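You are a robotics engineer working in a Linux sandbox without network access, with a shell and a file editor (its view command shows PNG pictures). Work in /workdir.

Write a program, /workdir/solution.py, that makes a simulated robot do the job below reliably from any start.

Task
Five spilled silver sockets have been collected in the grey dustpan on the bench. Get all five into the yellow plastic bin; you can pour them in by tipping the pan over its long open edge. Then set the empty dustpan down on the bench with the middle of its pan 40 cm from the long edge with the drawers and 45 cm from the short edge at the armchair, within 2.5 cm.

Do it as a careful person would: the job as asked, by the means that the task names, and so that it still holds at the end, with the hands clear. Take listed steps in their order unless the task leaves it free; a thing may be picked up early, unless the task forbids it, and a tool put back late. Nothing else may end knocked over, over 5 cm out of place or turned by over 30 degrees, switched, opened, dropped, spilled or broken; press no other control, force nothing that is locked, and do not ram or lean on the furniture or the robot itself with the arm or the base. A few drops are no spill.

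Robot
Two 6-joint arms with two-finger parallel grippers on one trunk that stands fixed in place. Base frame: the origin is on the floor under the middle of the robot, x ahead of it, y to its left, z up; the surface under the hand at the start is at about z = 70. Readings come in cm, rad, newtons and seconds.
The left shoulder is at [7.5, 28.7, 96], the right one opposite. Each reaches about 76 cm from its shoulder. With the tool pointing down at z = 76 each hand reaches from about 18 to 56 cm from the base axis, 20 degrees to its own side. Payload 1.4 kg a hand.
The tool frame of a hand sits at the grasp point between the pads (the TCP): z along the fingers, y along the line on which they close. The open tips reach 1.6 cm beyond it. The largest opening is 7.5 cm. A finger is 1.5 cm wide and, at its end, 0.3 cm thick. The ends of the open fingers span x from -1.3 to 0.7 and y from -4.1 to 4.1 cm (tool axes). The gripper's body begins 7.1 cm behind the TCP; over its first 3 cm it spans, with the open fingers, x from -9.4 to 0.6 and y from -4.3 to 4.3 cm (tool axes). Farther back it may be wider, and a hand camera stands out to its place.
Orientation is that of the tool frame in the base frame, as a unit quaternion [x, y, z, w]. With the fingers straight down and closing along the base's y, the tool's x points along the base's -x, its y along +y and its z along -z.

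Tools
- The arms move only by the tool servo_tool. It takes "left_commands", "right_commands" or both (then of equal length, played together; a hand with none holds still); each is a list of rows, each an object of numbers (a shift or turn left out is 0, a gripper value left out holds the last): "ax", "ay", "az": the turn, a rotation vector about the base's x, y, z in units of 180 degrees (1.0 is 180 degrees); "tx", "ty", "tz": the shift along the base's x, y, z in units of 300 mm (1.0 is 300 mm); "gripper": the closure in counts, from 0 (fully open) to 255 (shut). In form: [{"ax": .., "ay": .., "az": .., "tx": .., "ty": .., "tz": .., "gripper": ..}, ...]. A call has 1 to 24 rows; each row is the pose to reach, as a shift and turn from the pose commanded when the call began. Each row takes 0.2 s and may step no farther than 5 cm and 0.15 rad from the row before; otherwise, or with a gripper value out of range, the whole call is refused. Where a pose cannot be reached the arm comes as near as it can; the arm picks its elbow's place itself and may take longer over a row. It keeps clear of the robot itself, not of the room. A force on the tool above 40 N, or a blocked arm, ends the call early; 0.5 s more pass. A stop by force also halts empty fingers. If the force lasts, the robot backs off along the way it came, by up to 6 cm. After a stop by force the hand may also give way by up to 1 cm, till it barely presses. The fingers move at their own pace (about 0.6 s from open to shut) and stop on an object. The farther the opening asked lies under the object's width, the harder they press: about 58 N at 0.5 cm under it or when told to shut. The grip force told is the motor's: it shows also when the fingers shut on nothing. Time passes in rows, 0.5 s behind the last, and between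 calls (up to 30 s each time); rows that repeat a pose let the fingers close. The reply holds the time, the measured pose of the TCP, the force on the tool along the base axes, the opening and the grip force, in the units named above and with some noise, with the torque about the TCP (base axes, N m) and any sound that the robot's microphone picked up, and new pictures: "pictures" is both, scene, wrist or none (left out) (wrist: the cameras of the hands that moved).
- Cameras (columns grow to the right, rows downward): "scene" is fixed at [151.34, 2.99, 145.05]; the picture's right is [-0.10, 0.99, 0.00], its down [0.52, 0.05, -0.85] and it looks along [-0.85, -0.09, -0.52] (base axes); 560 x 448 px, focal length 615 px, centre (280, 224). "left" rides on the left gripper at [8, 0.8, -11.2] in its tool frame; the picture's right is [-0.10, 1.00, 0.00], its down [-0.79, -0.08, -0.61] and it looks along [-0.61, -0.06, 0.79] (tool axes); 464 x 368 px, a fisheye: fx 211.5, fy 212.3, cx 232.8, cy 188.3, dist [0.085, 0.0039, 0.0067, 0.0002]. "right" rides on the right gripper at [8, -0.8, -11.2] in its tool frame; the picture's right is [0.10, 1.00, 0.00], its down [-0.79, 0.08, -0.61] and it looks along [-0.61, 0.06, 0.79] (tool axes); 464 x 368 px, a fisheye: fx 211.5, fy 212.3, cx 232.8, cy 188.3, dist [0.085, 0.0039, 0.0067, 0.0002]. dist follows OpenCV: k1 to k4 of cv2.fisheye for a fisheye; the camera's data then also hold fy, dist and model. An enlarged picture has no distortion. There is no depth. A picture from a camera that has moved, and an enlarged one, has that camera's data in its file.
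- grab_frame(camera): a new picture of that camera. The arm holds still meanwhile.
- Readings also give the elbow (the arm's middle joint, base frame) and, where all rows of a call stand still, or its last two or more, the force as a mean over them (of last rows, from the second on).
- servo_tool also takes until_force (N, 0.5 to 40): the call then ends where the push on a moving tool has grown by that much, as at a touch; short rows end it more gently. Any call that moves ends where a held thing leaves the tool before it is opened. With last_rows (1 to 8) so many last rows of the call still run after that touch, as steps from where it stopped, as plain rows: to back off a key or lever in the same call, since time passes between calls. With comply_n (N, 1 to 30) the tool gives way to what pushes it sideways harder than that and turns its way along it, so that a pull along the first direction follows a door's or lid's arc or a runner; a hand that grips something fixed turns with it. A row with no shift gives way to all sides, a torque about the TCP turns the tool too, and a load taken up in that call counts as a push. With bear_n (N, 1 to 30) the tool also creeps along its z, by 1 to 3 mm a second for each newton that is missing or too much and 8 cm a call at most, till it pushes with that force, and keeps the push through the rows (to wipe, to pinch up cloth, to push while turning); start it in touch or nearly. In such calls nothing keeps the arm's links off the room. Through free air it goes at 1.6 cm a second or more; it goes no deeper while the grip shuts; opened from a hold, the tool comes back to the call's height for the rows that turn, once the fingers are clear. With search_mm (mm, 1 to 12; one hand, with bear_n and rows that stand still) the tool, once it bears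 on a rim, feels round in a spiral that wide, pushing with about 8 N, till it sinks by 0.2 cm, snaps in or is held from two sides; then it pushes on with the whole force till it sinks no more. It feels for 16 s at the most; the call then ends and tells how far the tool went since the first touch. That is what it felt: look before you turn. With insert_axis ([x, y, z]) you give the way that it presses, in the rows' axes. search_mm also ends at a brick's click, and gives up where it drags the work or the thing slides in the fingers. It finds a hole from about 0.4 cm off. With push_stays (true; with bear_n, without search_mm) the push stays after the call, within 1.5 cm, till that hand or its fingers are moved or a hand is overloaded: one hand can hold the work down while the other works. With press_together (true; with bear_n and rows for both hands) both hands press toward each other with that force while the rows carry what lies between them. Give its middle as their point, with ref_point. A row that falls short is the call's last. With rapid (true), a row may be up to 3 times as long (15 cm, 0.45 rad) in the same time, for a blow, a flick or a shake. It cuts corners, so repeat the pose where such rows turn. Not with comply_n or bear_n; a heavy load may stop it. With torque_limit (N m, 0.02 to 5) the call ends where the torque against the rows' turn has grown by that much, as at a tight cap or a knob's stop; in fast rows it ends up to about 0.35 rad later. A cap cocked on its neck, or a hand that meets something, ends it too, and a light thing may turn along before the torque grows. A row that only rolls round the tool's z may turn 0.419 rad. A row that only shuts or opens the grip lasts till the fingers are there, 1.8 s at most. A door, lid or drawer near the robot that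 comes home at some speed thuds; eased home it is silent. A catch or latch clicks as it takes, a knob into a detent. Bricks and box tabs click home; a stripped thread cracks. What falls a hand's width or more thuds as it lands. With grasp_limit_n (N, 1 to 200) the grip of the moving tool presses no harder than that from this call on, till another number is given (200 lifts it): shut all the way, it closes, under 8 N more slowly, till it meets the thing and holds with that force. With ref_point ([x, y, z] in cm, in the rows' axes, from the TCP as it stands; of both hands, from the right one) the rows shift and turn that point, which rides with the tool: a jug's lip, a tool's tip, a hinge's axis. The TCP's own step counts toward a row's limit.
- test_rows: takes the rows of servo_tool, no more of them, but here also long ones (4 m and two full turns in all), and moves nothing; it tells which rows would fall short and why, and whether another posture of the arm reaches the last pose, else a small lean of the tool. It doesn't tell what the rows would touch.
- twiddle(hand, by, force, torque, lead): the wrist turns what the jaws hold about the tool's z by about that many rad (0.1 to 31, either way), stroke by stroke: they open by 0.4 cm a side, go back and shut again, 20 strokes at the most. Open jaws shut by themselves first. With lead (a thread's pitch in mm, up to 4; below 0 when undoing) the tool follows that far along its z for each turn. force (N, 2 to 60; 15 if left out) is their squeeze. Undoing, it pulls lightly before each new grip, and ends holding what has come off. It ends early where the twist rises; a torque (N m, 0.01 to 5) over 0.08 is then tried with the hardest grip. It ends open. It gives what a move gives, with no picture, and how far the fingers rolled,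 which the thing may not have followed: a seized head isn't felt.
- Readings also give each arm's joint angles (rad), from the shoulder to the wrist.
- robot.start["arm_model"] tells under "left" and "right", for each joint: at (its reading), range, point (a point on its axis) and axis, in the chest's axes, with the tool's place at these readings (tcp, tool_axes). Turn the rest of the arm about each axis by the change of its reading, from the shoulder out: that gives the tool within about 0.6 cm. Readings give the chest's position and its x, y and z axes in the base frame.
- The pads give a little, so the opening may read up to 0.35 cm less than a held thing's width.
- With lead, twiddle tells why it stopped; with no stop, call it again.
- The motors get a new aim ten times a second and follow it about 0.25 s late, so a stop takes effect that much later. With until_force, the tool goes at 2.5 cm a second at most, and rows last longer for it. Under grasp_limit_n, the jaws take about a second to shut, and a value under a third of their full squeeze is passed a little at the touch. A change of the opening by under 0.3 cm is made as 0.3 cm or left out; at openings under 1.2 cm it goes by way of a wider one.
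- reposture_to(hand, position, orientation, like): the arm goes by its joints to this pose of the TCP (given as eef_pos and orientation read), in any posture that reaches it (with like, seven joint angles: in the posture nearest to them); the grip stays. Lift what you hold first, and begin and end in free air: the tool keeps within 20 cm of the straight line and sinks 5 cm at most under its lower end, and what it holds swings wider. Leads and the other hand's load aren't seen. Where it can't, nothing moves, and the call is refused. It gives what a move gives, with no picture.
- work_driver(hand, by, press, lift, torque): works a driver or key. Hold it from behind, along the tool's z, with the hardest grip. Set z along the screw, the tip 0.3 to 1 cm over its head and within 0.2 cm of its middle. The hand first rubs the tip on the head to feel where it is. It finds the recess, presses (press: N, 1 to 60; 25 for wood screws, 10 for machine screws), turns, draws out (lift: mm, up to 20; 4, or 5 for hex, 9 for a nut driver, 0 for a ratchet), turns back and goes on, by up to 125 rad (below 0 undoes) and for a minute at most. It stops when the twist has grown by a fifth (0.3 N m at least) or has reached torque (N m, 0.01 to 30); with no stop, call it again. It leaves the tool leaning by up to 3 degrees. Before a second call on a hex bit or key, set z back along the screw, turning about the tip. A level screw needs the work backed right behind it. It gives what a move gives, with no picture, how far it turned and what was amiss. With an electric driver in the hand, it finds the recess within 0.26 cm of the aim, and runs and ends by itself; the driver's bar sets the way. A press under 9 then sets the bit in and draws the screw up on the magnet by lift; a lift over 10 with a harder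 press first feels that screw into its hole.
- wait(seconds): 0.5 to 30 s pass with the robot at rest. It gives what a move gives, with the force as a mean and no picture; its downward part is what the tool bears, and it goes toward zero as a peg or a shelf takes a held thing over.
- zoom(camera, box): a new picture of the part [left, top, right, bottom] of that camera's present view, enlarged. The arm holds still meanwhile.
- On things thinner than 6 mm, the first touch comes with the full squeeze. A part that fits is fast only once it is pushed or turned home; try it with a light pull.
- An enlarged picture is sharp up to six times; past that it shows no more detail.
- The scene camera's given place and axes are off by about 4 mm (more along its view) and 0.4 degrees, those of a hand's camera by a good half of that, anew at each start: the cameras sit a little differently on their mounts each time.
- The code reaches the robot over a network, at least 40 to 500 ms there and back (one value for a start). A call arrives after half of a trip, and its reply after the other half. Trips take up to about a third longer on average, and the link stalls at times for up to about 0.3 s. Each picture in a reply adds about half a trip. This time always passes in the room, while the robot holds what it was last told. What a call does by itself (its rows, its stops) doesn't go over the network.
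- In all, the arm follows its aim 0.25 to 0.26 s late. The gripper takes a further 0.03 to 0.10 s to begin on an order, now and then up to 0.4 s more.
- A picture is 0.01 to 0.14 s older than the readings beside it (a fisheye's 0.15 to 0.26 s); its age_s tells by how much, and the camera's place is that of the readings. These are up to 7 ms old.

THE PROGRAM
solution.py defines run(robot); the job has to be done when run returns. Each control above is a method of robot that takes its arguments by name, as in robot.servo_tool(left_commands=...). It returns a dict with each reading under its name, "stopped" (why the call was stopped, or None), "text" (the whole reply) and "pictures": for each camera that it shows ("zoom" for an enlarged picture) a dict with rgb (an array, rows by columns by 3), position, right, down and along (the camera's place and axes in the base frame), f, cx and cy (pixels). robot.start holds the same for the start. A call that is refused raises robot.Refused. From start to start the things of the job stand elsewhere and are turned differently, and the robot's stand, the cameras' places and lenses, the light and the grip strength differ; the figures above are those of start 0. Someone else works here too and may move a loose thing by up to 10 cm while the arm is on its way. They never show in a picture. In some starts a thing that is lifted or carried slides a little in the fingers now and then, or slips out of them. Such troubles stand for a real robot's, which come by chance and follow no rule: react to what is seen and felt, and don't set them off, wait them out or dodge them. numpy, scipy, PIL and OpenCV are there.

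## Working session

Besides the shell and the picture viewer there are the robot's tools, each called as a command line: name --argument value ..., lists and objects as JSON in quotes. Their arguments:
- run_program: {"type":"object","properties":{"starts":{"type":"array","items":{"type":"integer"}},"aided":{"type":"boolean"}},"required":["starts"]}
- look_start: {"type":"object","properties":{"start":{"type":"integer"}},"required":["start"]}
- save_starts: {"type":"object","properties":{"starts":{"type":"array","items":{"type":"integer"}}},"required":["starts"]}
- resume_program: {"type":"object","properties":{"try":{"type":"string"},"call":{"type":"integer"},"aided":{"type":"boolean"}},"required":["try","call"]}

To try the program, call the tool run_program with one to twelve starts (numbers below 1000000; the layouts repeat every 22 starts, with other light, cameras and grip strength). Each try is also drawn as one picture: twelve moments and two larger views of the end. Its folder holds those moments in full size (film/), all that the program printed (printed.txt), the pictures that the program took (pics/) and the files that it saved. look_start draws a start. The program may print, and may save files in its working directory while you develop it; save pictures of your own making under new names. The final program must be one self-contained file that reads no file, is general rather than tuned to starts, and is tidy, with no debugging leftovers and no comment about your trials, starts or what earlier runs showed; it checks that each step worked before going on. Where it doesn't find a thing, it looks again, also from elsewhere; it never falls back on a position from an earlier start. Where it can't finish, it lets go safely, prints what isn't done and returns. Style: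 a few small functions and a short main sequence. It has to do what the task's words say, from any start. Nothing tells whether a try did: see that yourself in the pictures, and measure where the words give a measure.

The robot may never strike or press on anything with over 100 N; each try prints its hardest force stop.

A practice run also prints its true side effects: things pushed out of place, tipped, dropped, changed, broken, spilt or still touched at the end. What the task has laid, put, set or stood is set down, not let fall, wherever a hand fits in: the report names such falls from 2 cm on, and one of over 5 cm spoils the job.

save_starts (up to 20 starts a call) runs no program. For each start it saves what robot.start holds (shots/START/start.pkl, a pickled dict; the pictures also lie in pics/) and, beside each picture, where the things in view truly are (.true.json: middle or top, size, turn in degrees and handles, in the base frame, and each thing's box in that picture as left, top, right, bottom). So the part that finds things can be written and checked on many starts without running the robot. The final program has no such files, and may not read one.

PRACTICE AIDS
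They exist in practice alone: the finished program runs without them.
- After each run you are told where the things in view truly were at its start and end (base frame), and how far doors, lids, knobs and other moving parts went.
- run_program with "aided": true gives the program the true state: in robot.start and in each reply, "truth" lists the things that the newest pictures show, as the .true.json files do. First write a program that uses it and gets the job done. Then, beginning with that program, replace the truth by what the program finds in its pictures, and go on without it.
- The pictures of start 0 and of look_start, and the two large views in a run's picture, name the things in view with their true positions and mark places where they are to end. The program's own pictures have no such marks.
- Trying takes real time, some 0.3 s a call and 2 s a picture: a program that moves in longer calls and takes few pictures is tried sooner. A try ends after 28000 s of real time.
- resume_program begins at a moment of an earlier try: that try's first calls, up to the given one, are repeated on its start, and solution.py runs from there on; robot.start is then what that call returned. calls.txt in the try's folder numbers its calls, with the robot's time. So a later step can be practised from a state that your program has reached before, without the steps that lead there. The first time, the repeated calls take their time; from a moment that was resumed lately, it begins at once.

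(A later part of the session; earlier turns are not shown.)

run_program --starts '[83,84,88,91,95,63]' --aided true

```text
start 83: the program ran to its end; ended at 147 s after 122 calls; force stops 0; side effects: none; picture: runs/017_start83/film.png
truly, at the start (base frame, cm): 19 mm socket middle [46.7, 7.1, 71.8], turned -45.0 degrees; parts bin middle [62.5, -18.8, 76.2], turned 125.0 degrees; 17 mm socket middle [52.3, 7.1, 71.8], turned -45.0 degrees; 13 mm socket middle [46.7, 12.8, 71.7], turned -45.0 degrees; 10 mm socket middle [46.7, 1.4, 71.8], turned -45.0 degrees; 8 mm socket middle [41.0, 7.1, 71.7], turned -45.0 degrees; dustpan middle [44.0, 9.8, 73.2], turned -45.0 degrees; repair bench top top [86.3, 11.3, 70.0], turned -45.0 degrees; lever paddle middle [25.5, 32.6, 70.7], turned -45.0 degrees; steel parts dish middle [10.6, 31.8, 72.1], turned -45.0 degrees; castor middle [31.9, 51.8, 122.9], turned -45.0 degrees; third castor wheel middle [32.2, 51.6, 124.5], turned to -0.0 degrees (shut 0.0, open 360.0); tool drawer middle [25.0, 27.0, 59.1], slid to 0.0 (shut 0.0, open 33.0); worn castor middle [61.2, 36.6, 122.9], turned -45.0 degrees; worn castor wheel middle [61.4, 36.4, 124.5], turned to -0.0 degrees (shut 0.0, open 360.0)
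truly, at the end (base frame, cm): parts bin middle [62.6, -18.9, 76.2], turned 125.0 degrees; 17 mm socket middle [71.6, -19.0, 71.4], turned 145.0 degrees; dustpan middle [67.1, 18.6, 73.2], turned -44.0 degrees; repair bench top top [86.3, 11.3, 70.0], turned -45.0 degrees; castor middle [31.9, 51.8, 122.9], turned -45.0 degrees; third castor wheel middle [32.2, 51.6, 124.5], turned to -0.0 degrees (shut 0.0, open 360.0); lever paddle middle [25.5, 32.6, 70.7], turned -45.0 degrees; steel parts dish middle [10.6, 31.8, 72.1], turned -45.0 degrees; worn castor middle [61.2, 36.6, 122.9], turned -45.0 degrees; worn castor wheel middle [61.4, 36.4, 124.5], turned to -0.0 degrees (shut 0.0, open 360.0)
truly, parts that move: third castor wheel turns from 0 (shut) to 360 (open) degrees: -0 at the start, -0 to -0 on the way, -0 at the end; tool drawer slides from 0 (shut) to 330 (open) mm: 0 at the start, 0 to 0 on the way, 0 at the end; worn castor wheel turns from 0 (shut) to 360 (open) degrees: -0 at the start, -0 to -0 on the way, -0 at the end; parts drawer slides from 0 (shut) to 330 (open) mm: 0 at the start, 0 to 0 on the way, 0 at the end; spray bottle trigger turns from 0 (shut) to 20 (open) degrees: -0 at the start, -0 to -0 on the way, -0 at the end; gas lift socket turns from 0 (shut) to 12 (open) degrees: -0 at the start, -0 to -0 on the way, -0 at the end; gas lift column slides from 0 (shut) to 100 (open) mm: 69.2 at the start, 69.2 to 69.2 on the way, 69.2 at the end

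start 84: the program ran to its end; ended at 144 s after 122 calls; force stops 0; side effects: none; picture: runs/017_start84/film.png
truly, at the start (base frame, cm): 19 mm socket middle [43.1, 3.6, 71.8], turned -45.0 degrees; parts bin middle [59.7, -25.4, 76.2], turned 51.0 degrees; 17 mm socket middle [48.8, 3.6, 71.8], turned -45.0 degrees; 13 mm socket middle [43.1, 9.2, 71.7], turned -45.0 degrees; 10 mm socket middle [43.1, -2.1, 71.8], turned -45.0 degrees; 8 mm socket middle [37.5, 3.6, 71.7], turned -45.0 degrees; dustpan middle [40.5, 6.2, 73.2], turned -45.0 degrees; repair bench top top [82.7, 7.8, 70.0], turned -45.0 degrees; lever paddle middle [22.0, 29.1, 70.7], turned -45.0 degrees; steel parts dish middle [7.1, 28.3, 72.1], turned -45.0 degrees; worn castor middle [57.6, 33.1, 122.9], turned -45.0 degrees; worn castor wheel middle [57.9, 32.9, 124.5], turned to -0.0 degrees (shut 0.0, open 360.0); tool drawer middle [21.4, 23.4, 59.1], slid to 0.0 (shut 0.0, open 33.0)
truly, at the end (base frame, cm): parts bin middle [59.8, -25.5, 76.2], turned 51.0 degrees; 17 mm socket middle [67.4, -25.2, 71.4], turned 28.0 degrees; 10 mm socket middle [70.1, -28.8, 71.8], turned -60.0 degrees; dustpan middle [63.4, 13.9, 73.2], turned -40.0 degrees; repair bench top top [82.7, 7.8, 70.0], turned -45.0 degrees; third castor wheel middle [28.7, 48.0, 124.5], turned to -0.0 degrees (shut 0.0, open 360.0); worn castor middle [57.6, 33.1, 122.9], turned -45.0 degrees; worn castor wheel middle [57.9, 32.9, 124.5], turned to -0.0 degrees (shut 0.0, open 360.0); lever paddle middle [22.0, 29.1, 70.7], turned -45.0 degrees; steel parts dish middle [7.1, 28.3, 72.1], turned -45.0 degrees
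truly, parts that move: worn castor wheel turns from 0 (shut) to 360 (open) degrees: -0 at the start, -0 to -0 on the way, -0 at the end; tool drawer slides from 0 (shut) to 330 (open) mm: 0 at the start, 0 to 0 on the way, 0 at the end; third castor wheel turns from 0 (shut) to 360 (open) degrees: -0 at the start, -0 to -0 on the way, -0 at the end; parts drawer slides from 0 (shut) to 330 (open) mm: 0 at the start, 0 to 0 on the way, 0 at the end; spray bottle trigger turns from 0 (shut) to 20 (open) degrees: -0 at the start, -0 to -0 on the way, -0 at the end; gas lift socket turns from 0 (shut) to 12 (open) degrees: -0 at the start, -0 to -0 on the way, -0 at the end

start 88: the program ran to its end; ended at 146 s after 95 calls; force stops 0; side effects: none; picture: runs/017_start88/film.png
truly, at the start (base frame, cm): 19 mm socket middle [39.6, 7.1, 71.8], turned -45.0 degrees; parts bin middle [61.7, -24.2, 76.2], turned 4.0 degrees; 17 mm socket middle [45.2, 7.1, 71.8], turned -45.0 degrees; 13 mm socket middle [39.6, 12.7, 71.7], turned -45.0 degrees; 10 mm socket middle [39.6, 1.4, 71.8], turned -45.0 degrees; 8 mm socket middle [33.9, 7.1, 71.7], turned -45.0 degrees; dustpan middle [36.9, 9.7, 73.2], turned -45.0 degrees; repair bench top top [79.2, 11.3, 70.0], turned -45.0 degrees; lever paddle middle [18.5, 32.6, 70.7], turned -45.0 degrees; worn castor middle [54.1, 36.6, 122.9], turned -45.0 degrees; worn castor wheel middle [54.3, 36.4, 124.5], turned to -0.0 degrees (shut 0.0, open 360.0); tool drawer middle [17.9, 26.9, 59.1], slid to 0.0 (shut 0.0, open 33.0)
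truly, at the end (base frame, cm): parts bin middle [61.7, -24.3, 76.2], turned 4.0 degrees; dustpan middle [58.7, 17.6, 73.2], turned -29.0 degrees; repair bench top top [79.2, 11.3, 70.0], turned -45.0 degrees; worn castor middle [54.1, 36.6, 122.9], turned -45.0 degrees; worn castor wheel middle [54.3, 36.4, 124.5], turned to -0.0 degrees (shut 0.0, open 360.0); lever paddle middle [18.5, 32.6, 70.7], turned -45.0 degrees
truly, parts that move: worn castor wheel turns from 0 (shut) to 360 (open) degrees: -0 at the start, -0 to -0 on the way, -0 at the end; tool drawer slides from 0 (shut) to 330 (open) mm: 0 at the start, 0 to 0 on the way, 0 at the end; parts drawer slides from 0 (shut) to 330 (open) mm: 0 at the start, 0 to 0 on the way, 0 at the end; third castor wheel turns from 0 (shut) to 360 (open) degrees: -0 at the start, -0 to -0 on the way, -0 at the end; spray bottle trigger turns from 0 (shut) to 20 (open) degrees: -0 at the start, -0 to -0 on the way, -0 at the end

start 91: the program ran to its end; ended at 162 s after 122 calls; force stops 0; side effects: none; picture: runs/017_start91/film.png
truly, at the start (base frame, cm): 19 mm socket middle [43.1, 3.6, 71.8], turned -45.0 degrees; parts bin middle [58.1, -20.4, 76.2], turned 142.0 degrees; 17 mm socket middle [48.8, 3.6, 71.8], turned -45.0 degrees; 13 mm socket middle [43.1, 9.2, 71.7], turned -45.0 degrees; 10 mm socket middle [43.1, -2.1, 71.8], turned -45.0 degrees; 8 mm socket middle [37.5, 3.6, 71.7], turned -45.0 degrees; dustpan middle [40.5, 6.2, 73.2], turned -45.0 degrees; repair bench top top [82.7, 7.8, 70.0], turned -45.0 degrees; lever paddle middle [22.0, 29.1, 70.7], turned -45.0 degrees; steel parts dish middle [7.1, 28.3, 72.1], turned -45.0 degrees; tool drawer middle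 [21.4, 23.4, 59.1], slid to 0.0 (shut 0.0, open 33.0)
truly, at the end (base frame, cm): parts bin middle [58.1, -20.5, 76.2], turned 142.0 degrees; 10 mm socket middle [62.3, -20.3, 71.8], turned 44.0 degrees; dustpan middle [63.1, 14.4, 73.2], turned -34.0 degrees; repair bench top top [82.7, 7.8, 70.0], turned -45.0 degrees; third castor wheel middle [28.7, 48.0, 124.5], turned to -0.0 degrees (shut 0.0, open 360.0); lever paddle middle [22.0, 29.1, 70.7], turned -45.0 degrees; worn castor middle [57.6, 33.1, 122.9], turned -45.0 degrees; worn castor wheel middle [57.9, 32.9, 124.5], turned to -0.0 degrees (shut 0.0, open 360.0); steel parts dish middle [7.1, 28.3, 72.1], turned -45.0 degrees; sponge middle [10.6, 46.0, 71.6]
truly, parts that move: tool drawer slides from 0 (shut) to 330 (open) mm: 0 at the start, 0 to 0 on the way, 0 at the end; worn castor wheel turns from 0 (shut) to 360 (open) degrees: -0 at the start, -0 to -0 on the way, -0 at the end; third castor wheel turns from 0 (shut) to 360 (open) degrees: -0 at the start, -0 to -0 on the way, -0 at the end; parts drawer slides from 0 (shut) to 330 (open) mm: 0 at the start, 0 to 0 on the way, 0 at the end; gas lift socket turns from 0 (shut) to 12 (open) degrees: -0 at the start, -0 to -0 on the way, -0 at the end

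start 95: the program ran to its end; ended at 155 s after 122 calls; force stops 0; side effects: none; picture: runs/017_start95/film.png
truly, at the start (base frame, cm): 19 mm socket middle [43.1, 10.6, 71.8], turned -45.0 degrees; parts bin middle [61.9, -15.4, 76.2], turned -85.0 degrees; 17 mm socket middle [48.8, 10.6, 71.8], turned -45.0 degrees; 13 mm socket middle [43.1, 16.3, 71.7], turned -45.0 degrees; 10 mm socket middle [43.1, 5.0, 71.8], turned -45.0 degrees; 8 mm socket middle [37.5, 10.6, 71.7], turned -45.0 degrees; dustpan middle [40.4, 13.3, 73.2], turned -45.0 degrees; repair bench top top [82.7, 14.9, 70.0], turned -45.0 degrees; lever paddle middle [22.0, 36.2, 70.7], turned -45.0 degrees; worn castor middle [57.6, 40.2, 122.9], turned -45.0 degrees; third castor wheel middle [28.7, 55.1, 124.5], turned to -0.0 degrees (shut 0.0, open 360.0); worn castor wheel middle [57.9, 39.9, 124.5], turned to -0.0 degrees (shut 0.0, open 360.0); steel parts dish middle [7.1, 35.4, 72.1], turned -45.0 degrees; tool drawer middle [21.4, 30.5, 59.1], slid to 0.0 (shut 0.0, open 33.0)
truly, at the end (base frame, cm): 19 mm socket middle [62.3, 8.5, 71.5], turned -127.0 degrees; parts bin middle [61.9, -15.4, 76.2], turned -85.0 degrees; 17 mm socket middle [63.4, 7.5, 71.5], turned -127.0 degrees; 13 mm socket middle [60.4, 9.7, 71.8], turned -70.0 degrees; 10 mm socket middle [65.3, 5.5, 71.4], turned -119.0 degrees; 8 mm socket middle [59.0, 10.8, 71.8], turned -42.0 degrees; dustpan middle [63.5, 21.3, 73.2], turned -39.0 degrees; repair bench top top [82.7, 14.9, 70.0], turned -45.0 degrees; third castor wheel middle [28.7, 55.1, 124.5], turned to -0.0 degrees (shut 0.0, open 360.0); lever paddle middle [22.0, 36.2, 70.7], turned -45.0 degrees; worn castor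 middle [57.6, 40.2, 122.9], turned -45.0 degrees; worn castor wheel middle [57.9, 39.9, 124.5], turned to -0.0 degrees (shut 0.0, open 360.0); steel parts dish middle [7.1, 35.4, 72.1], turned -45.0 degrees
truly, parts that move: third castor wheel turns from 0 (shut) to 360 (open) degrees: -0 at the start, -0 to -0 on the way, -0 at the end; worn castor wheel turns from 0 (shut) to 360 (open) degrees: -0 at the start, -0 to -0 on the way, -0 at the end; tool drawer slides from 0 (shut) to 330 (open) mm: 0 at the start, 0 to 0 on the way, 0 at the end; parts drawer slides from 0 (shut) to 330 (open) mm: 0 at the start, 0 to 0 on the way, 0 at the end; spray bottle trigger turns from 0 (shut) to 20 (open) degrees: -0 at the start, -0 to -0 on the way, -0 at the end; gas lift socket turns from 0 (shut) to 12 (open) degrees: -0 at the start, -0 to -0 on the way, -0 at the end

start 63: the program ran to its end; ended at 109 s after 90 calls; force stops 0; side effects: none; picture: runs/017_start63/film.png
truly, at the start (base frame, cm): 19 mm socket middle [48.0, 17.0, 71.8], turned -90.0 degrees; parts bin middle [42.0, -10.6, 76.2], turned 62.0 degrees; 17 mm socket middle [52.0, 13.0, 71.8], turned -90.0 degrees; 13 mm socket middle [52.0, 21.0, 71.7], turned -90.0 degrees; 10 mm socket middle [44.0, 13.0, 71.8], turned -90.0 degrees; 8 mm socket middle [44.0, 21.0, 71.7], turned -90.0 degrees; dustpan middle [48.0, 20.8, 73.2], turned -90.0 degrees; repair bench top top [79.0, -8.0, 70.0], turned -90.0 degrees; lever paddle middle [51.2, 50.0, 70.7], turned -90.0 degrees
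truly, at the end (base frame, cm): 19 mm socket middle [59.8, -0.3, 71.6], turned -159.0 degrees; parts bin middle [42.0, -10.7, 76.2], turned 62.0 degrees; 17 mm socket middle [46.1, -17.5, 71.4], turned -27.0 degrees; 13 mm socket middle [59.3, 3.8, 71.8], turned 21.0 degrees; 10 mm socket middle [39.9, -13.0, 71.3], turned 176.0 degrees; 8 mm socket middle [59.3, 2.0, 71.8], turned -159.0 degrees; dustpan middle [70.1, 11.3, 73.2], turned -88.0 degrees; repair bench top top [79.0, -8.0, 70.0], turned -90.0 degrees; spray bottle trigger middle [59.4, -36.6, 92.5], turned to -0.0 degrees (shut 0.0, open 20.0)
truly, parts that move: spray bottle trigger turns from 0 (shut) to 20 (open) degrees: -0 at the start, -0 to -0 on the way, -0 at the end; tool drawer slides from 0 (shut) to 330 (open) mm: 0 at the start, 0 to 0 on the way, 0 at the end; parts drawer slides from 0 (shut) to 330 (open) mm: 0 at the start, 0 to 0 on the way, 0 at the end; worn castor wheel turns from 0 (shut) to 360 (open) degrees: -0 at the start, -0 to -0 on the way, -0 at the end
```

```bash
cd /workdir && python3 summ.py 017
```

```text
017_start63 maxerr 0.2cm 1deg goalerr [-0.5  0.3] inbin 2 F 8 spots 0.05 grasps 2 thuds 1 notseen 0 reach 0 tool [ 0.9 0.8 -0.6 2.1 3.1 -0.2]
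     Trouble: forced drop from 7
017_start83 maxerr 0.5cm 2deg goalerr [0.1 0.7] inbin 5 F 9 spots 0.01 grasps 3 thuds 5 notseen 0 reach 0 tool [ 0.6 -1. -0.8 -1.2 1.5 -0.9]
     Trouble: forced drop from 12
017_start84 maxerr 1.0cm 2deg goalerr [0.8 0.2] inbin 5 F 15 spots 0.01 grasps 3 thuds 4 notseen 0 reach 0 tool [ 0.9 -1. -1. -1.8 1.7 0.8]
     Trouble: forced drop from 9
017_start88 maxerr 0.5cm 1deg goalerr [-0.4  0.6] inbin 5 F 12 spots 0.01 grasps 2 thuds 3 notseen 6 reach 0 tool [-0.5 -0.6 -1. -5.1 -0.6 1. ]
     Trouble: forced drop from 7
017_start91 maxerr 0.5cm 2deg goalerr [0.2 0.9] inbin 5 F 10 spots 0.01 grasps 3 thuds 4 notseen 0 reach 0 tool [ 0.8 -1.1 -0.6 0.4 2.4 -0.9]
     Trouble: forced drop from 7
017_start95 maxerr 1.3cm 5deg goalerr [0.7 0.6] inbin 0 F 14 spots 0.12 grasps 3 thuds 1 notseen 0 reach 0 tool [ 1.1 -0.6 -0.4 0.1 -0.2 -1.7]
     Trouble: forced drop from 12
```

```bash
cd /workdir && cat build.sh && wc -l src/*.py && cat src/0_head.py && ls runs | tail -20
```

```text
#!/bin/bash
cd /workdir/src
python3 - $1 <<'P'
import sys,glob
files=sorted(glob.glob('[0-9]_*.py'))+({'dev':['dev.py','dev_eyes.py'],'exp':['exp.py','dev.py','dev_eyes.py'],'final':[]}[sys.argv[1]])
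open('../solution.py','w').write('\n\n\n'.join(open(f).read().strip('\n') for f in files)+'\n')
P
   91 src/0_head.py
  281 src/1_vision.py
   94 src/2_arms.py
  106 src/3_plan.py
  142 src/4_steps.py
   57 src/aid_main.py
   36 src/dev.py
   20 src/dev_eyes.py
    8 src/exp.py
  835 total
"""Pours the sockets from the dustpan into the yellow bin, then sets the pan down at the asked place.

Lengths are in cm and poses are 4x4 matrices in the base frame. The pan's frame lies under the middle of
its pan with x toward the open edge. The bench's frame lies at the corner where the drawer edge meets
the armchair edge, with x along the drawer edge toward the armchair and y across the bench.
"""
from contextlib import suppress

import cv2
import numpy as np
from numpy.linalg import inv, norm
from scipy import ndimage
from scipy.optimize import least_squares
from scipy.spatial import KDTree
from scipy.spatial.transform import Rotation

BENCH_Z = 70.0
GOAL_ON_BENCH = np.array([-45.0, 40.0, 0.0])
TOLERANCE, MOST_STEPS, MOST_POURS = 1.0, 8, 3
BIN_HALF = np.array([7.3, 11.6])
BIN_HEIGHT = 12.5
WALL_WIDTH, HANDLE_WIDTH, PLAY = 0.3, 2.2, 4.2
SAFE_HEIGHT, APPROACH = 20.0, [(15, 11), (7, 5.5), (3, 0)]
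PAN_CORNERS = np.array([[11.4, -12.2, 0], [11.4, 12.2, 0], [-10.2, 12.2, 0], [-23, 0, 5], [-10.2, -12.2, 0]])
PAN_OUTLINE = np.linspace(PAN_CORNERS, np.roll(PAN_CORNERS, 1, 0), 12).reshape(-1, 3)

DIRECTIONS = 12
FIXED = [0] * 6
SCENE_CAMERA_SLACK = [0.4] * 3 + [0.007] * 3
HAND_CAMERA_SLACK = [0.8] * 3 + [0.06] * 3
ANYWHERE = [17, 24, 0, 0, 0, 1.6]
NEARBY = [5, 5, 0, 0, 0, 0.3]
IN_HAND = [1.2] * 3 + [0.09] * 3

SIDE = {"left": 1, "right": -1}
OTHER = {"left": "right", "right": "left"}
JOINT_LOW = np.array([-2.58, -1.53, 0.04, -1.53, 0.04, -2.05])
JOINT_HIGH = np.array([3.01, 2.05, 3.05, 1.53, 3.10, 2.05])
UPPER_ARM, FOREARM, ELBOW_BEND, WRIST_LINK = 26.4, 25.22, 0.2402, 7.4
LONGEST_SPAN = 50.0
TCP_FROM_WRIST = np.array([4.41, 0.0, 16.63])
HAND_CAMERA = np.array([8.0, 0.0, -11.2])
PARKED = [0.25, -0.6, 1.75, 1.47, 1.57, 0]
VIEWPOINTS = [{"left": PARKED, "right": PARKED},
              {"left": PARKED, "right": [-0.3, 0.3, 1.05, 1.47, 1.57, -0.8]},
              {"left": [0.55, -0.3, 1.45, 1.47, 1.57, 0], "right": [0.55, -0.1, 1.35, 1.47, 1.57, 0.3]}]
TRUNK_FRONT, TRUNK_BOTTOM, TRUNK_TOP = 17.0, 80.5, 86.0


class Failed(Exception):
    """A step did not work."""


# ---------------------------------------------------------------- geometry

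def frame(position, rotation):
    """The pose, or stack of poses, with this position and rotation."""
    position, matrix = np.asarray(position, float), rotation.as_matrix()
    out = np.zeros(np.broadcast_shapes(position.shape[:-1], matrix.shape[:-2]) + (4, 4))
    out[..., :3, :3], out[..., :3, 3], out[..., 3, 3] = matrix, position, 1
    return out


def pose(position=(0, 0, 0), axes="z", degrees=0):
    return frame(position, Rotation.from_euler(axes, degrees, degrees=True))


def apply(poses, points):
    return np.atleast_2d(points) @ np.swapaxes(poses[..., :3, :3], -1, -2) + poses[..., None, :3, 3]


def nudged(start, change):
    """The pose shifted by change[:3] and turned in place by the rotation vector change[3:]."""
    turn = Rotation.from_rotvec(change[..., 3:]) * Rotation.from_matrix(start[:3, :3])
    return frame(start[:3, 3] + change[..., :3], turn)


def difference(start, end):
    turn = Rotation.from_matrix(end[:3, :3] @ start[:3, :3].T)
    return np.r_[end[:3, 3] - start[:3, 3], turn.as_rotvec()]


def heading(of):
    return np.degrees(np.arctan2(of[1, 0], of[0, 0]))


def standing(over):
    """The level pose on the bench under this one."""
    return pose([*over[:2, 3], BENCH_Z], "z", heading(over))


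015_start70
015_start72
015_start78
015_start82
016_start71
016_start72
016_start73
016_start74
016_start76
016_start78
016_start80
016_start81
016_start86
016_start87
017_start63
017_start83
017_start84
017_start88
017_start91
017_start95
```

```bash
cd /workdir && cat src/1_vision.py
```

```text
# ---------------------------------------------------------------- seeing

def grid(xs, ys, zs=0):
    return np.stack(np.meshgrid(xs, ys, zs), -1).reshape(-1, 3).astype(float)


def edge(*corners, facing=(0, 0, 0), step=2.0):
    """Samples of an edge: each is a point, a point a little farther along, and the side from which it shows."""
    samples = []
    for start, end in zip(np.array(corners, float), np.array(corners[1:], float)):
        count = int(np.ceil(norm(end - start) / step))
        points = np.linspace(start, end, 2 * count + 1)[1::2]
        samples += [(point, point + (end - start) / count / 10, facing) for point in points]
    return np.array(samples)


def both_sides(*edges, mirror=(1, -1, 1)):
    return [*edges, *[samples * mirror for samples in edges]]


class Body:
    """Something with an estimated pose, which lies within about its slack (cm, rad) of the expected one."""

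    def expect(self, where, slack):
        self.expected, self.pose, self.slack = where, where, np.array(slack, float)

    def search(self, score, count):
        """Takes on the best-scoring pose: tries many, then improves ever fewer of them in ever smaller steps."""
        def rated(changes, blur):
            parts = np.array_split(changes.reshape(-1, 6), changes.size // 3000 + 1)
            scores = np.concatenate([score(nudged(self.expected, part), blur) for part in parts])
            return scores.reshape(changes.shape[:-1]) - 0.004 * ((changes / (self.slack + 1e-4)) ** 2).sum(-1)

        random, start = np.random.default_rng(0), difference(self.expected, self.pose)
        tries = random.uniform(-2, 2, (count, 6)) * self.slack
        best = tries[np.argsort(-rated(tries, 2.5))]
        step = np.minimum(np.repeat([0.7, 0.045], 3), self.slack)
        for blur, kept in zip(np.geomspace(2.0, 0.25, 10), np.geomspace(count / 50, 5, 10).astype(int)):
            strides = np.linspace(0, 1.5, count // 5 // kept)[:, None, None] * step * blur
            tries = np.vstack([start, best])[:kept] + strides * random.normal(size=(len(strides), kept, 6))
            scores = rated(tries, blur)
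            best = tries[scores.argmax(0), np.arange(kept)][np.argsort(-scores.max(0))]
        self.pose = nudged(self.expected, best[0])


class Thing(Body):
    """A rigid thing, known by its edges and by points that have its colour or lack it."""

    def __init__(self, name, edges, coloured, uncoloured=()):
        self.name, self.edges = name, np.concatenate(edges)
        self.spots = np.vstack([coloured, *uncoloured])
        self.votes = np.where(np.arange(len(self.spots)) < len(coloured), 1, -2) / len(coloured)

    def find(self, views, count):
        self.search(lambda poses, blur: sum(view.score(self, inv(view.pose) @ poses, blur) for view in views), count)


def pan_model():
    edges = [edge((-10.1, -12.1, 4.8), (-10.1, 12.1, 4.8)),
             edge((11.35, -12.1, 0.1), (11.35, 12.1, 0.1)),
             edge((7, -12, 0.7), (7, 12, 0.7), facing=(0, 0, 1)),
             edge((-10.25, -12.2, 0.1), (-10.25, 12.2, 0.1), facing=(-1, 0, 0)),
             edge((-10, -12, 0.4), (-10, 12, 0.4), facing=(1, 0, 0)),
             *both_sides(edge((-10.1, 12.13, 0.4), (-10.1, 12.13, 4.8), (-5.07, 12.13, 4.8), (10.1, 12.13, 0.36)),
                         edge((-10.2, 12.25, 0.1), (7, 12.25, 0.1), facing=(0, 1, 0)),
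                         edge((-10, 12, 0.4), (6, 12, 0.4), facing=(0, -1, 0)))]
    return Thing("pan", edges, np.vstack([grid([-8, -2, 5], [-10, -7, 7, 10], 0.5), grid([-21, -18, -15, -12], 0, 4.8)]))


def bin_model():
    edges = [edge((-7.3, 11.6, 12.4), (7.3, 11.6, 12.4)), edge((-7, -11.4, 6.8), (7, -11.4, 6.8)),
             *both_sides(edge((-6.8, 11.3, 0), (6.8, 11.3, 0), facing=(0, 1, 0))),
             *both_sides(edge((6.9, -11.2, 0), (6.9, 11.2, 0), facing=(1, 0, 0)),
                         edge((6.85, 11.2, 0), (7.3, 11.6, 12.4), (7.3, -11.6, 12.4), (6.85, -11.2, 0)), mirror=(-1, 1, 1))]
    return Thing("bin", edges, grid([-6, 0, 6], [-9, -3, 3, 9], [1.5, 9]))


def bench_model():
    xs, ys = np.geomspace(1, 120, 10), np.geomspace(1, 70, 9)
    return Thing("bench", [edge((-150, 0, 0), (-30, 0, 0), step=4), edge((-30, 0, 0), (0, 0, 0), (0, 30, 0))],
                 grid(-xs, ys), [grid(-xs, [-1.5, -6, -16]), grid(xs[:4], ys[:7]), grid(range(7, 40, 4), range(3, 70, 6))])


class View(Body):
    """A picture, its edges and colours, and the pose of its camera."""

    def __init__(self, picture):
        self.picture, self.on_hand = picture, "dist" in picture
        axes = Rotation.from_matrix(np.column_stack([picture["right"], picture["down"], picture["along"]]))
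        self.stated = frame(picture["position"], axes)
        self.expect(self.stated, HAND_CAMERA_SLACK if self.on_hand else SCENE_CAMERA_SLACK)
        self.rgb = cv2.GaussianBlur(np.asarray(picture["rgb"], np.float32), (0, 0), 0.7)
        self.map_edges()
        self.map_colours()

    def map_edges(self):
        """For each direction and pixel: how far off the nearest edge running that way is, there and round about."""
        layers = np.dstack([self.rgb[..., 1], 128 + 3 * (self.rgb[..., ::2] - self.rgb[..., 1:2]).clip(-42, 42)])
        edges = cv2.Canny(layers.astype(np.uint8), 30, 60, L2gradient=True) > 0
        down, right = np.gradient(layers, axis=(0, 1))
        turn = np.angle(-ndimage.gaussian_filter(((right + 1j * down) ** 2).sum(-1), 1.0))
        blanks = [~edges | (np.cos(turn - 2 * np.pi * i / DIRECTIONS) < 0.85) for i in range(DIRECTIONS)]
        self.edge_pixels = [KDTree(np.argwhere(~blank)[:, ::-1]) for blank in blanks]
        self.gaps = np.array([cv2.convertScaleAbs(cv2.distanceTransform(np.uint8(blank), cv2.DIST_L2, 3)) for blank in blanks])
        self.usual_gaps = np.array([cv2.blur(np.minimum(gaps, 60), (41, 41)) for gaps in self.gaps])

    def map_colours(self):
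        """Masks of each thing's colour, judged against the commonest colour in front of the robot: the bench's."""
        levels = np.log(cv2.GaussianBlur(self.rgb, (0, 0), 0.8) + 4)
        shade = np.dstack([levels[..., ::2] - levels[..., 1:2], levels[..., 1] / 12])
        cells, shown = self.cells(*self.project(inv(self.pose), grid(range(40, 110, 3), range(-30, 35, 3), BENCH_Z)))
        ahead = shade[cells][shown & (self.rgb[cells][:, 1] > 70)]
        alike = np.abs(ahead[:, None] - ahead).max(-1) < 0.02
        shade -= np.median(ahead[alike[alike.sum(1).argmax()]], axis=0)
        red, blue, light = np.moveaxis(shade, -1, 0)
        self.colours = {"bench": (np.abs(shade).max(-1) < 0.04) & (light < 0.02),
                        "pan": np.abs(shade - [0.07, 0, 0.02]).max(-1) < 0.042,
                        "bin": (blue < -0.25) & (red < 0.5) & (light > -0.02)}

    def project(self, poses, points):
        """The columns and rows of the points of something that has these poses in the camera's frame."""
        lens, points = self.picture, np.asarray(points, poses.dtype)
        x, y, z = np.moveaxis(poses[..., :3, :3] @ points.T + poses[..., :3, 3:], -2, 0)
        if self.on_hand:
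            off_axis = np.sqrt(x * x + y * y + 1e-9)
            angle = np.minimum(np.arctan2(off_axis, z), 1.5)
            scale = angle * np.polyval(np.array([*lens["dist"][::-1], 1], x.dtype), angle * angle) / off_axis
        else:
            scale = 1 / np.maximum(z, 1)
        return x * scale * lens["f"] + (lens["cx"] - 0.5), y * scale * lens.get("fy", lens["f"]) + (lens["cy"] - 0.5)

    def cells(self, columns, rows):
        """The index of these pixels in the maps, and whether they lie in the picture."""
        row, column = rows.clip(0, self.rgb.shape[0] - 1), columns.clip(0, self.rgb.shape[1] - 1)
        return ((row + 0.5).astype(int), (column + 0.5).astype(int)), (row == rows) & (column == columns)

    def outline(self, thing, poses):
        """For the thing's edge samples at these poses in the camera's frame: map index, direction and weight."""
        points, onward, facing = np.moveaxis(thing.edges, 1, 0)
        pixels = self.project(poses, points)
        right, down = np.subtract(self.project(poses, onward), pixels)
        direction = np.arctan2(down, right)
        cells, shown = self.cells(*pixels)
        shown &= inv(poses)[..., :3, 3] @ facing.T >= (points * facing).sum(1)
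        index = (np.rint(direction * (DIRECTIONS / np.pi)).astype(int) % DIRECTIONS, *cells)
        return index, direction, shown * np.minimum(2.5 * np.sqrt(right * right + down * down), 1)

    def score(self, thing, poses, blur):
        """How well the thing at these poses in the camera's frame explains the picture, give or take blur cm."""
        poses, reach = poses.astype(np.float32), np.float32(4.5 * blur)
        index, _, weight = self.outline(thing, poses)
        edges = weight * (np.exp(self.gaps[index] / -reach) - 1 / (1 + self.usual_gaps[index] * (2 / reach)))
        cells, shown = self.cells(*self.project(poses, thing.spots))
        return edges.mean(-1) + 0.4 * (self.colours[thing.name][cells] & shown) @ thing.votes

    def align(self, things):
        self.search(lambda poses, blur: sum(self.score(thing, inv(poses) @ thing.pose, blur) for thing in things), 1500)

    def matches(self, thing, reach):
        """For each of the thing's edge samples: the nearest edge pixel, and its normal, weighted by nearness."""
        index, direction, weight = self.outline(thing, inv(self.pose) @ thing.pose)
        weight = weight * np.maximum(1 - (self.gaps[index] / reach) ** 2, 0)
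        pixels = np.column_stack([index[2], index[1]])
        for way in np.unique(index[0][weight > 0]):
            tree = self.edge_pixels[way]
            pixels[index[0] == way] = tree.data[tree.query(pixels[index[0] == way])[1]]
        return pixels.T, np.array([-np.sin(direction), np.cos(direction)]) * weight

    def support(self, thing):
        """For each of the thing's edge samples, whether the picture has an edge there."""
        index, _, weight = self.outline(thing, inv(self.pose) @ thing.pose)
        return (weight > 0.2) & (self.gaps[index] < 2)

    def dark_spots(self, surface, xs, ys):
        """How much darker than its surroundings each point of a grid just over the surface is."""
        cells, _ = self.cells(*self.project(inv(self.pose) @ surface, grid(xs, ys, 1)))
        light = ndimage.gaussian_filter(np.log(self.rgb[cells][:, 1] + 4).reshape(len(ys), len(xs)), 1)
        return np.minimum(ndimage.black_tophat(light, (1, 15)), ndimage.black_tophat(light, (15, 1)))


def adjust(views, things):
    """Moves cameras and things within their slack till the things' edges lie on those in the pictures."""
    loose = [body for body in views + things if body.slack.any()]
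    slack = np.array([body.slack for body in loose])
    changes = np.array([difference(body.expected, body.pose) for body in loose])

    def misfit(amounts):
        changes[slack > 0] = amounts * slack[slack > 0]
        for body, change in zip(loose, changes):
            body.pose = nudged(body.expected, change)
        return np.concatenate([amounts] + [
            ((view.project(inv(view.pose) @ thing.pose, thing.edges[:, 0]) - pixels) * normals).sum(0) / 2
            for view, thing, pixels, normals in pairs])

    for reach in (8, 5, 4, 3, 3):
        pairs = [(view, thing, *view.matches(thing, reach)) for view in views for thing in things]
        misfit(least_squares(misfit, changes[slack > 0] / slack[slack > 0], method="lm", ftol=1e-2).x)


class Eyes:
    """Keeps track of the pan, the bin and the bench."""

    def __init__(self, robot):
        self.robot, self.views, self.trusted = robot, {}, {}
        self.things = self.pan, self.bin, self.bench = [pan_model(), bin_model(), bench_model()]

    def view(self, camera):
        """A new picture; a camera that has not moved since the last good look keeps its correction."""
        view, last = View(self.robot.grab_frame(camera=camera)["pictures"][camera]), self.trusted.get(camera)
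        if last:
            view.pose = view.stated @ inv(last.stated) @ last.pose
            if (np.abs(difference(last.stated, view.stated)) < np.repeat([0.3, 0.01], 3)).all():
                view.expect(view.pose, FIXED)
        return view

    def look(self, hands, effort):
        """Fits the things to new pictures from the scene camera and these hands; tells whether all of them show."""
        self.views = {camera: self.view(camera) for camera in ("scene", *hands)}
        views, loose = list(self.views.values()), [thing for thing in self.things if thing.slack.any()]
        moved = [view for view in views[1:] if view.slack.any()]
        if moved:
            for thing in loose:
                thing.find([view for view in views if view not in moved], effort)
            for view in moved:
                view.align(self.things)
        for thing in loose:
            thing.find(views, effort)
        adjust(views, self.things)
        unseen = [thing for thing in loose if not self.shows(thing)]
        for thing in unseen:
            thing.pose = thing.expected
        if not unseen:
            self.trusted.update(self.views)
            self.bench.expect(self.bench.pose, FIXED)
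        return not unseen

    def shows(self, thing):
        """Whether the pictures have enough of the thing's edges; of the bench, both edges at its corner."""
        support = np.array([view.support(thing) for view in self.views.values()])
        if thing is self.bench:
            short = thing.edges[:, 0, 1] > 0
            return support[1:, short].sum(1).max() >= 8 and support[:, ~short].sum() >= 25
        return support.mean(1).max() > (0.45 if thing is self.pan else 0.35)

    def survey(self):
        """Finds the pan and the bin anywhere and, till it is known, the bench's corner."""
        for thing in (self.pan, self.bin):
            thing.expect(pose([52, 0, BENCH_Z]), ANYWHERE)
        if not self.trusted:
            self.bench.expect(pose([45, -45, BENCH_Z], "z", -80), [25, 15, 0, 0, 0, 0.5])
        return self.look(SIDE, 16000)

    def recheck(self, hands):
        """Finds the standing pan and the bin near where they were."""
        for thing in (self.pan, self.bin):
            thing.expect(standing(thing.pose), NEARBY)
        return self.look(hands, 4000)

    def follow(self, pan, free_hand):
        """The held pan's pose: as seen near this one or, if it is hidden, this one."""
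        self.pan.expect(pan, IN_HAND)
        self.bin.expect(self.bin.pose, NEARBY)
        self.look([free_hand], 4000)
        return self.pan.pose

    def pan_is_empty(self):
        """Whether no two cameras see a dark spot at the same place on the pan's floor."""
        xs, ys = np.arange(-12.5, 10, 0.5), np.arange(-14.5, 15, 0.5)
        spots = np.median([view.dark_spots(self.pan.pose, xs, ys) for view in self.views.values()], axis=0)
        return spots[8:-8, 8:-8].max() < 0.13

    def goal(self):
        return apply(self.bench.pose, GOAL_ON_BENCH)[0]

    def as_read(self, hand):
        """Turns true poses near this hand into those that its readings would give."""
        return self.views[hand].stated @ inv(self.views[hand].pose)
```

```bash
cd /workdir && cat src/2_arms.py src/3_plan.py
```

```text
# ---------------------------------------------------------------- arms

def tool_pose(hand, joints):
    side, q = SIDE[hand], np.degrees(joints)
    return (pose([6, 30 * side, 96], "z", -side * q[0]) @ pose([2, 0, 0], "y", q[1])
            @ pose([0, 0, UPPER_ARM], "y", q[2]) @ pose([-6, 0, 24.5], "y", q[3])
            @ pose([0, 0, WRIST_LINK], "XZ", [side * (90 - q[4]), -side * q[5]]) @ pose(TCP_FROM_WRIST))


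def joint_angles(hand, tools):
    """The joints for these tool poses, drawn in as far as keeps the elbow bent, and the cm of reach to spare."""
    side, axes = SIDE[hand], tools[..., :3, :3]
    wrist = tools[..., :3, 3] - axes @ TCP_FROM_WRIST - [6, 30 * side, 96]
    swing = np.arctan2(wrist[..., 1], wrist[..., 0])
    cos, sin = np.cos(swing)[..., None], np.sin(swing)[..., None]
    outward, across = cos * axes[..., 0, :] + sin * axes[..., 1, :], cos * axes[..., 1, :] - sin * axes[..., 0, :]
    pitch = np.arctan2(outward[..., 2], axes[..., 2, 2]) % (2 * np.pi)
    out = norm(wrist[..., :2], axis=-1) - 2 - WRIST_LINK * np.sin(pitch)
    up = wrist[..., 2] - WRIST_LINK * np.cos(pitch)
    spare = np.sqrt(np.maximum(LONGEST_SPAN ** 2 - up ** 2, 0)) - out
    out = out + np.minimum(spare, 0)
    span = np.hypot(out, up)
    bend = np.arccos(np.clip((span ** 2 - UPPER_ARM ** 2 - FOREARM ** 2) / (2 * UPPER_ARM * FOREARM), -1, 1))
    shoulder = np.arctan2(out, up) - np.arctan2(FOREARM * np.sin(bend), UPPER_ARM + FOREARM * np.cos(bend))
    elbow = bend + ELBOW_BEND
    yaw = np.pi / 2 + side * np.arcsin(np.clip(across[..., 2], -1, 1))
    roll = -side * np.arctan2(across[..., 0], across[..., 1])
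    joints = np.stack([-side * swing, shoulder, elbow, pitch - shoulder - elbow, yaw, roll], -1)
    return joints, spare


def ease(hand, tools):
    """How far the poses are from a joint's end (rad), full stretch or the trunk (dm); below 0 is out of reach."""
    joints, spare = joint_angles(hand, tools)
    parts = apply(tools, [HAND_CAMERA, -TCP_FROM_WRIST])
    height = parts[..., 2] - np.clip(parts[..., 2], TRUNK_BOTTOM, TRUNK_TOP)
    gap = (np.hypot(np.maximum(parts[..., 0] - TRUNK_FRONT, 0), height) - [2.5, 4.5]).min(-1)
    return np.minimum(np.minimum(joints - JOINT_LOW, JOINT_HIGH - joints).min(-1), np.minimum(spare + 1, gap) / 10)


def nearest_joints(hand, tool):
    return joint_angles(hand, tool)[0].clip(JOINT_LOW + 0.03, JOINT_HIGH - 0.03)


class Arms:
    """Moves the hands. A hand's aim is where it would be if no load made it sag."""

    def __init__(self, robot):
        self.robot, self.readings = robot, robot.start
        self.aim = {hand: self.tool(hand) for hand in SIDE}

    def tool(self, hand):
        return frame(self.readings[hand + "_eef_pos"], Rotation.from_quat(self.readings[hand + "_orientation"]))

    def opening(self, hand):
        return self.readings[hand + "_opening"]

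    def play(self, hand, path, opening=None):
        """Commands one pose a row; fails if the hand is stopped or loses what it holds."""
        grip = {} if opening is None else {"gripper": round(255 * (1 - opening / 7.5))}
        for part in np.array_split(path, len(path) // 24 + 1):
            changes = [difference(self.aim[hand], aim) / np.repeat([30, np.pi], 3) for aim in part]
            rows = [dict(zip(("tx", "ty", "tz", "ax", "ay", "az"), change.tolist()), **grip) for change in changes]
            self.readings = self.robot.servo_tool(**{hand + "_commands": rows})
            self.aim[hand] = self.tool(hand) if self.readings["stopped"] else part[-1]
            if self.readings["stopped"]:
                raise Failed(self.readings["stopped"])

    def move(self, hand, *stops, pace=0.8, opening=None, loaded=True):
        """Goes through the poses in straight lines, aiming off by the present sag unless the load comes off."""
        sag = difference(self.tool(hand), self.aim[hand]) * loaded
        path = [self.aim[hand]]
        for stop in stops:
            change = difference(path[-1], tool_pose(hand, nearest_joints(hand, nudged(stop, sag))))
            count = int(max(norm(change[:3]) / 5, norm(change[3:]) / 0.15) / pace) + 1
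            path += list(nudged(path[-1], np.linspace(0, change, count + 1)[1:]))
        self.play(hand, path[1:] + path[-1:], opening)

    def swing(self, hand, joints, opening):
        """Goes a long way with an empty hand, turning all joints evenly."""
        way = np.linspace(nearest_joints(hand, self.aim[hand]), joints, 7)[1:]
        self.move(hand, *[tool_pose(hand, between) for between in way], opening=opening, loaded=False)
        self.aim[hand] = self.tool(hand)

    def grip(self, hand, opening):
        self.play(hand, [self.aim[hand]] * 3, opening)

    def park(self, hand, joints):
        """Takes the empty hand up and back to where its camera overlooks the bench."""
        if np.abs(nearest_joints(hand, self.tool(hand)) - joints).max() > 0.12:
            rise = BENCH_Z + SAFE_HEIGHT - self.tool(hand)[2, 3]
            if rise > 0:
                self.move(hand, *[hover(self.tool(hand), rise * part) for part in (0.2, 0.4, 1)], pace=0.4, loaded=False)
            self.swing(hand, joints, 7.5)
# ---------------------------------------------------------------- planning

def wall_grip(side, lean):
    """The tool in the pan's frame, pinching the back wall to one side of the handle."""
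    return pose([-10.1, 7 * side, 2.5], "ZY", [-90 * side, 180 - lean])


def handle_grip(lean, turn):
    return pose([-15.5, 0, 4.3], "YZ", [180 - lean, turn])


WALL_GRIPS = [wall_grip(side, lean) for lean in (40, 30, 20) for side in (-1, 1)]
HANDLE_GRIPS = [handle_grip(lean, turn) for lean in (25, 40, 0) for turn in (0, 180)]
CARRY_TILT = (-8, 8)
POUR_STAGES = [(CARRY_TILT, 7), ((-3, 28), 3.5), ((10, 28), 1.5), ((21, 28), 1.5), ((30, 28), 1.5), ((41, 28), 1.5)]


def hover(tool, height):
    """A pose over a grip; near the trunk it is shifted the way the fingers lean, so that the camera passes."""
    ahead = -tool[:2, 0] / norm(tool[:2, 0])
    shift = np.clip(1.4 * (TRUNK_FRONT + 7 - apply(tool, HAND_CAMERA)[0, 0]), 0, min(0.55 * height, 7))
    return pose([*ahead * shift, height]) @ tool


def tilted(position, yaw, tilt, grip):
    """The pan pitched toward its open edge and rolled toward the side at which it is gripped."""
    return pose(position, "ZYX", [yaw, tilt[0], -np.sign(round(grip[1, 3] / 7)) * tilt[1]])


def over_bin(bin_pose, yaw, tilt, grip, height):
    """The pan with the lower end of its open edge this high over the bin's rim, just short of the middle."""
    spout = np.array([11.0, 11.0 * np.sign(grip[1, 3]), 0])
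    lead = apply(pose(degrees=yaw), spout * [0.12, 0.05, 0])[0]
    return tilted(bin_pose[:3, 3] + [0, 0, BIN_HEIGHT + height] - lead, yaw, tilt, grip) @ pose(-spout)


def bin_gap(bin_pose, points):
    """The least distance from the bin to the points."""
    outside = np.abs(apply(inv(bin_pose), points)) - [*BIN_HALF, BIN_HEIGHT]
    return norm(np.maximum(outside, 0), axis=1).min()


def grip_ease(hand, pan, grip, bin_pose):
    tool = pan @ grip
    if bin_gap(bin_pose, apply(tool, [HAND_CAMERA, [0, 0, 0]])) < 4:
        return -1
    return ease(hand, np.array([hover(tool, height) for height in np.ravel(APPROACH)])).min()


def pour_yaw(hand, grip, pan, bin_pose):
    """A heading at which this grip can pour, keeping the pan over the free space that it comes from."""
    toward = bin_pose[:2, 3] - pan[:2, 3]
    wanted = np.degrees(np.arctan2(toward[1], toward[0])) - 30 * np.sign(grip[1, 3])
    for yaw in wanted + np.array(sorted(range(-50, 51, 5), key=abs)):
        pans = [over_bin(bin_pose, yaw, tilt, grip, height + 3) for tilt, height in POUR_STAGES]
        if ease(hand, np.array(pans) @ grip).min() > 0.15:
            return yaw
    return None


def plan_pour(pan, bin_pose):
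    """The hand and grip with which the pan can be taken from there and poured, or None."""
    for grip in WALL_GRIPS:
        for hand in SIDE:
            if grip_ease(hand, pan, grip, bin_pose) > 0.1 and pour_yaw(hand, grip, pan, bin_pose) is not None:
                return hand, grip
    return None


def passable(hand, pans, grip, bin_pose, room):
    """Whether the hand can carry the pan through these poses and keep this far from the bin."""
    way = np.concatenate([nudged(a, np.outer(np.linspace(0, 1, 9), difference(a, b))) for a, b in zip(pans, pans[1:])])
    return ease(hand, way @ grip).min() > 0.15 and bin_gap(bin_pose, apply(way, PAN_OUTLINE).reshape(-1, 3)) > room


def plan_landing(hand, grip, now, goal, home, bin_pose):
    """A way down to the goal or, where this grip cannot get there, to the nearest place toward home."""
    toward_shoulder = np.array([6, 30 * SIDE[hand], BENCH_Z]) - goal
    toward_shoulder /= norm(toward_shoulder)
    spots = [goal + short * toward_shoulder for short in range(0, 7, 2)] + list(np.linspace(goal, home[:3, 3], 7)[1:])
    for room in (3, 1.5):
        for spot in spots:
            for turn in sorted(range(-25, 26, 5), key=abs):
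                place = pose(spot, "z", heading(home) + turn)
                for inward in (0, 3, 6):
                    way = [pose(inward * toward_shoulder + [0, 0, BIN_HEIGHT + 4]) @ place, pose([0, 0, 4]) @ place, place]
                    if passable(hand, [now] + way, grip, bin_pose, room):
                        return way
    raise Failed("there is no free way down for the dustpan")


def plan_shift(pan, goal, bin_pose):
    """The hand, the grip and a low way round the bin with which the pan gets from there to the goal."""
    up, middle = np.array([0, 0, 3.5]), (pan[:3, 3] + goal) / 2
    aside = (middle - bin_pose[:3, 3]) / norm(middle - bin_pose[:3, 3])
    for room, most in ((2.5, 20), (1.0, 20), (0.2, 45)):
        for turn in sorted(range(-most, most + 1, 5), key=abs):
            place = pose(goal, "z", heading(pan) + turn)
            for detour in (0, 4, 8):
                way = [pose(up) @ pan, pose(middle + up + detour * aside, "z", heading(place)), pose(up) @ place, place]
                for grip in HANDLE_GRIPS + WALL_GRIPS:
                    for hand in SIDE:
                        if (min(grip_ease(hand, end, grip, bin_pose) for end in (pan, place)) > 0.1
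                                and passable(hand, way, grip, bin_pose, room)):
                            return hand, grip, way
    raise Failed("no hand can take the dustpan from where it is to the asked place")
```

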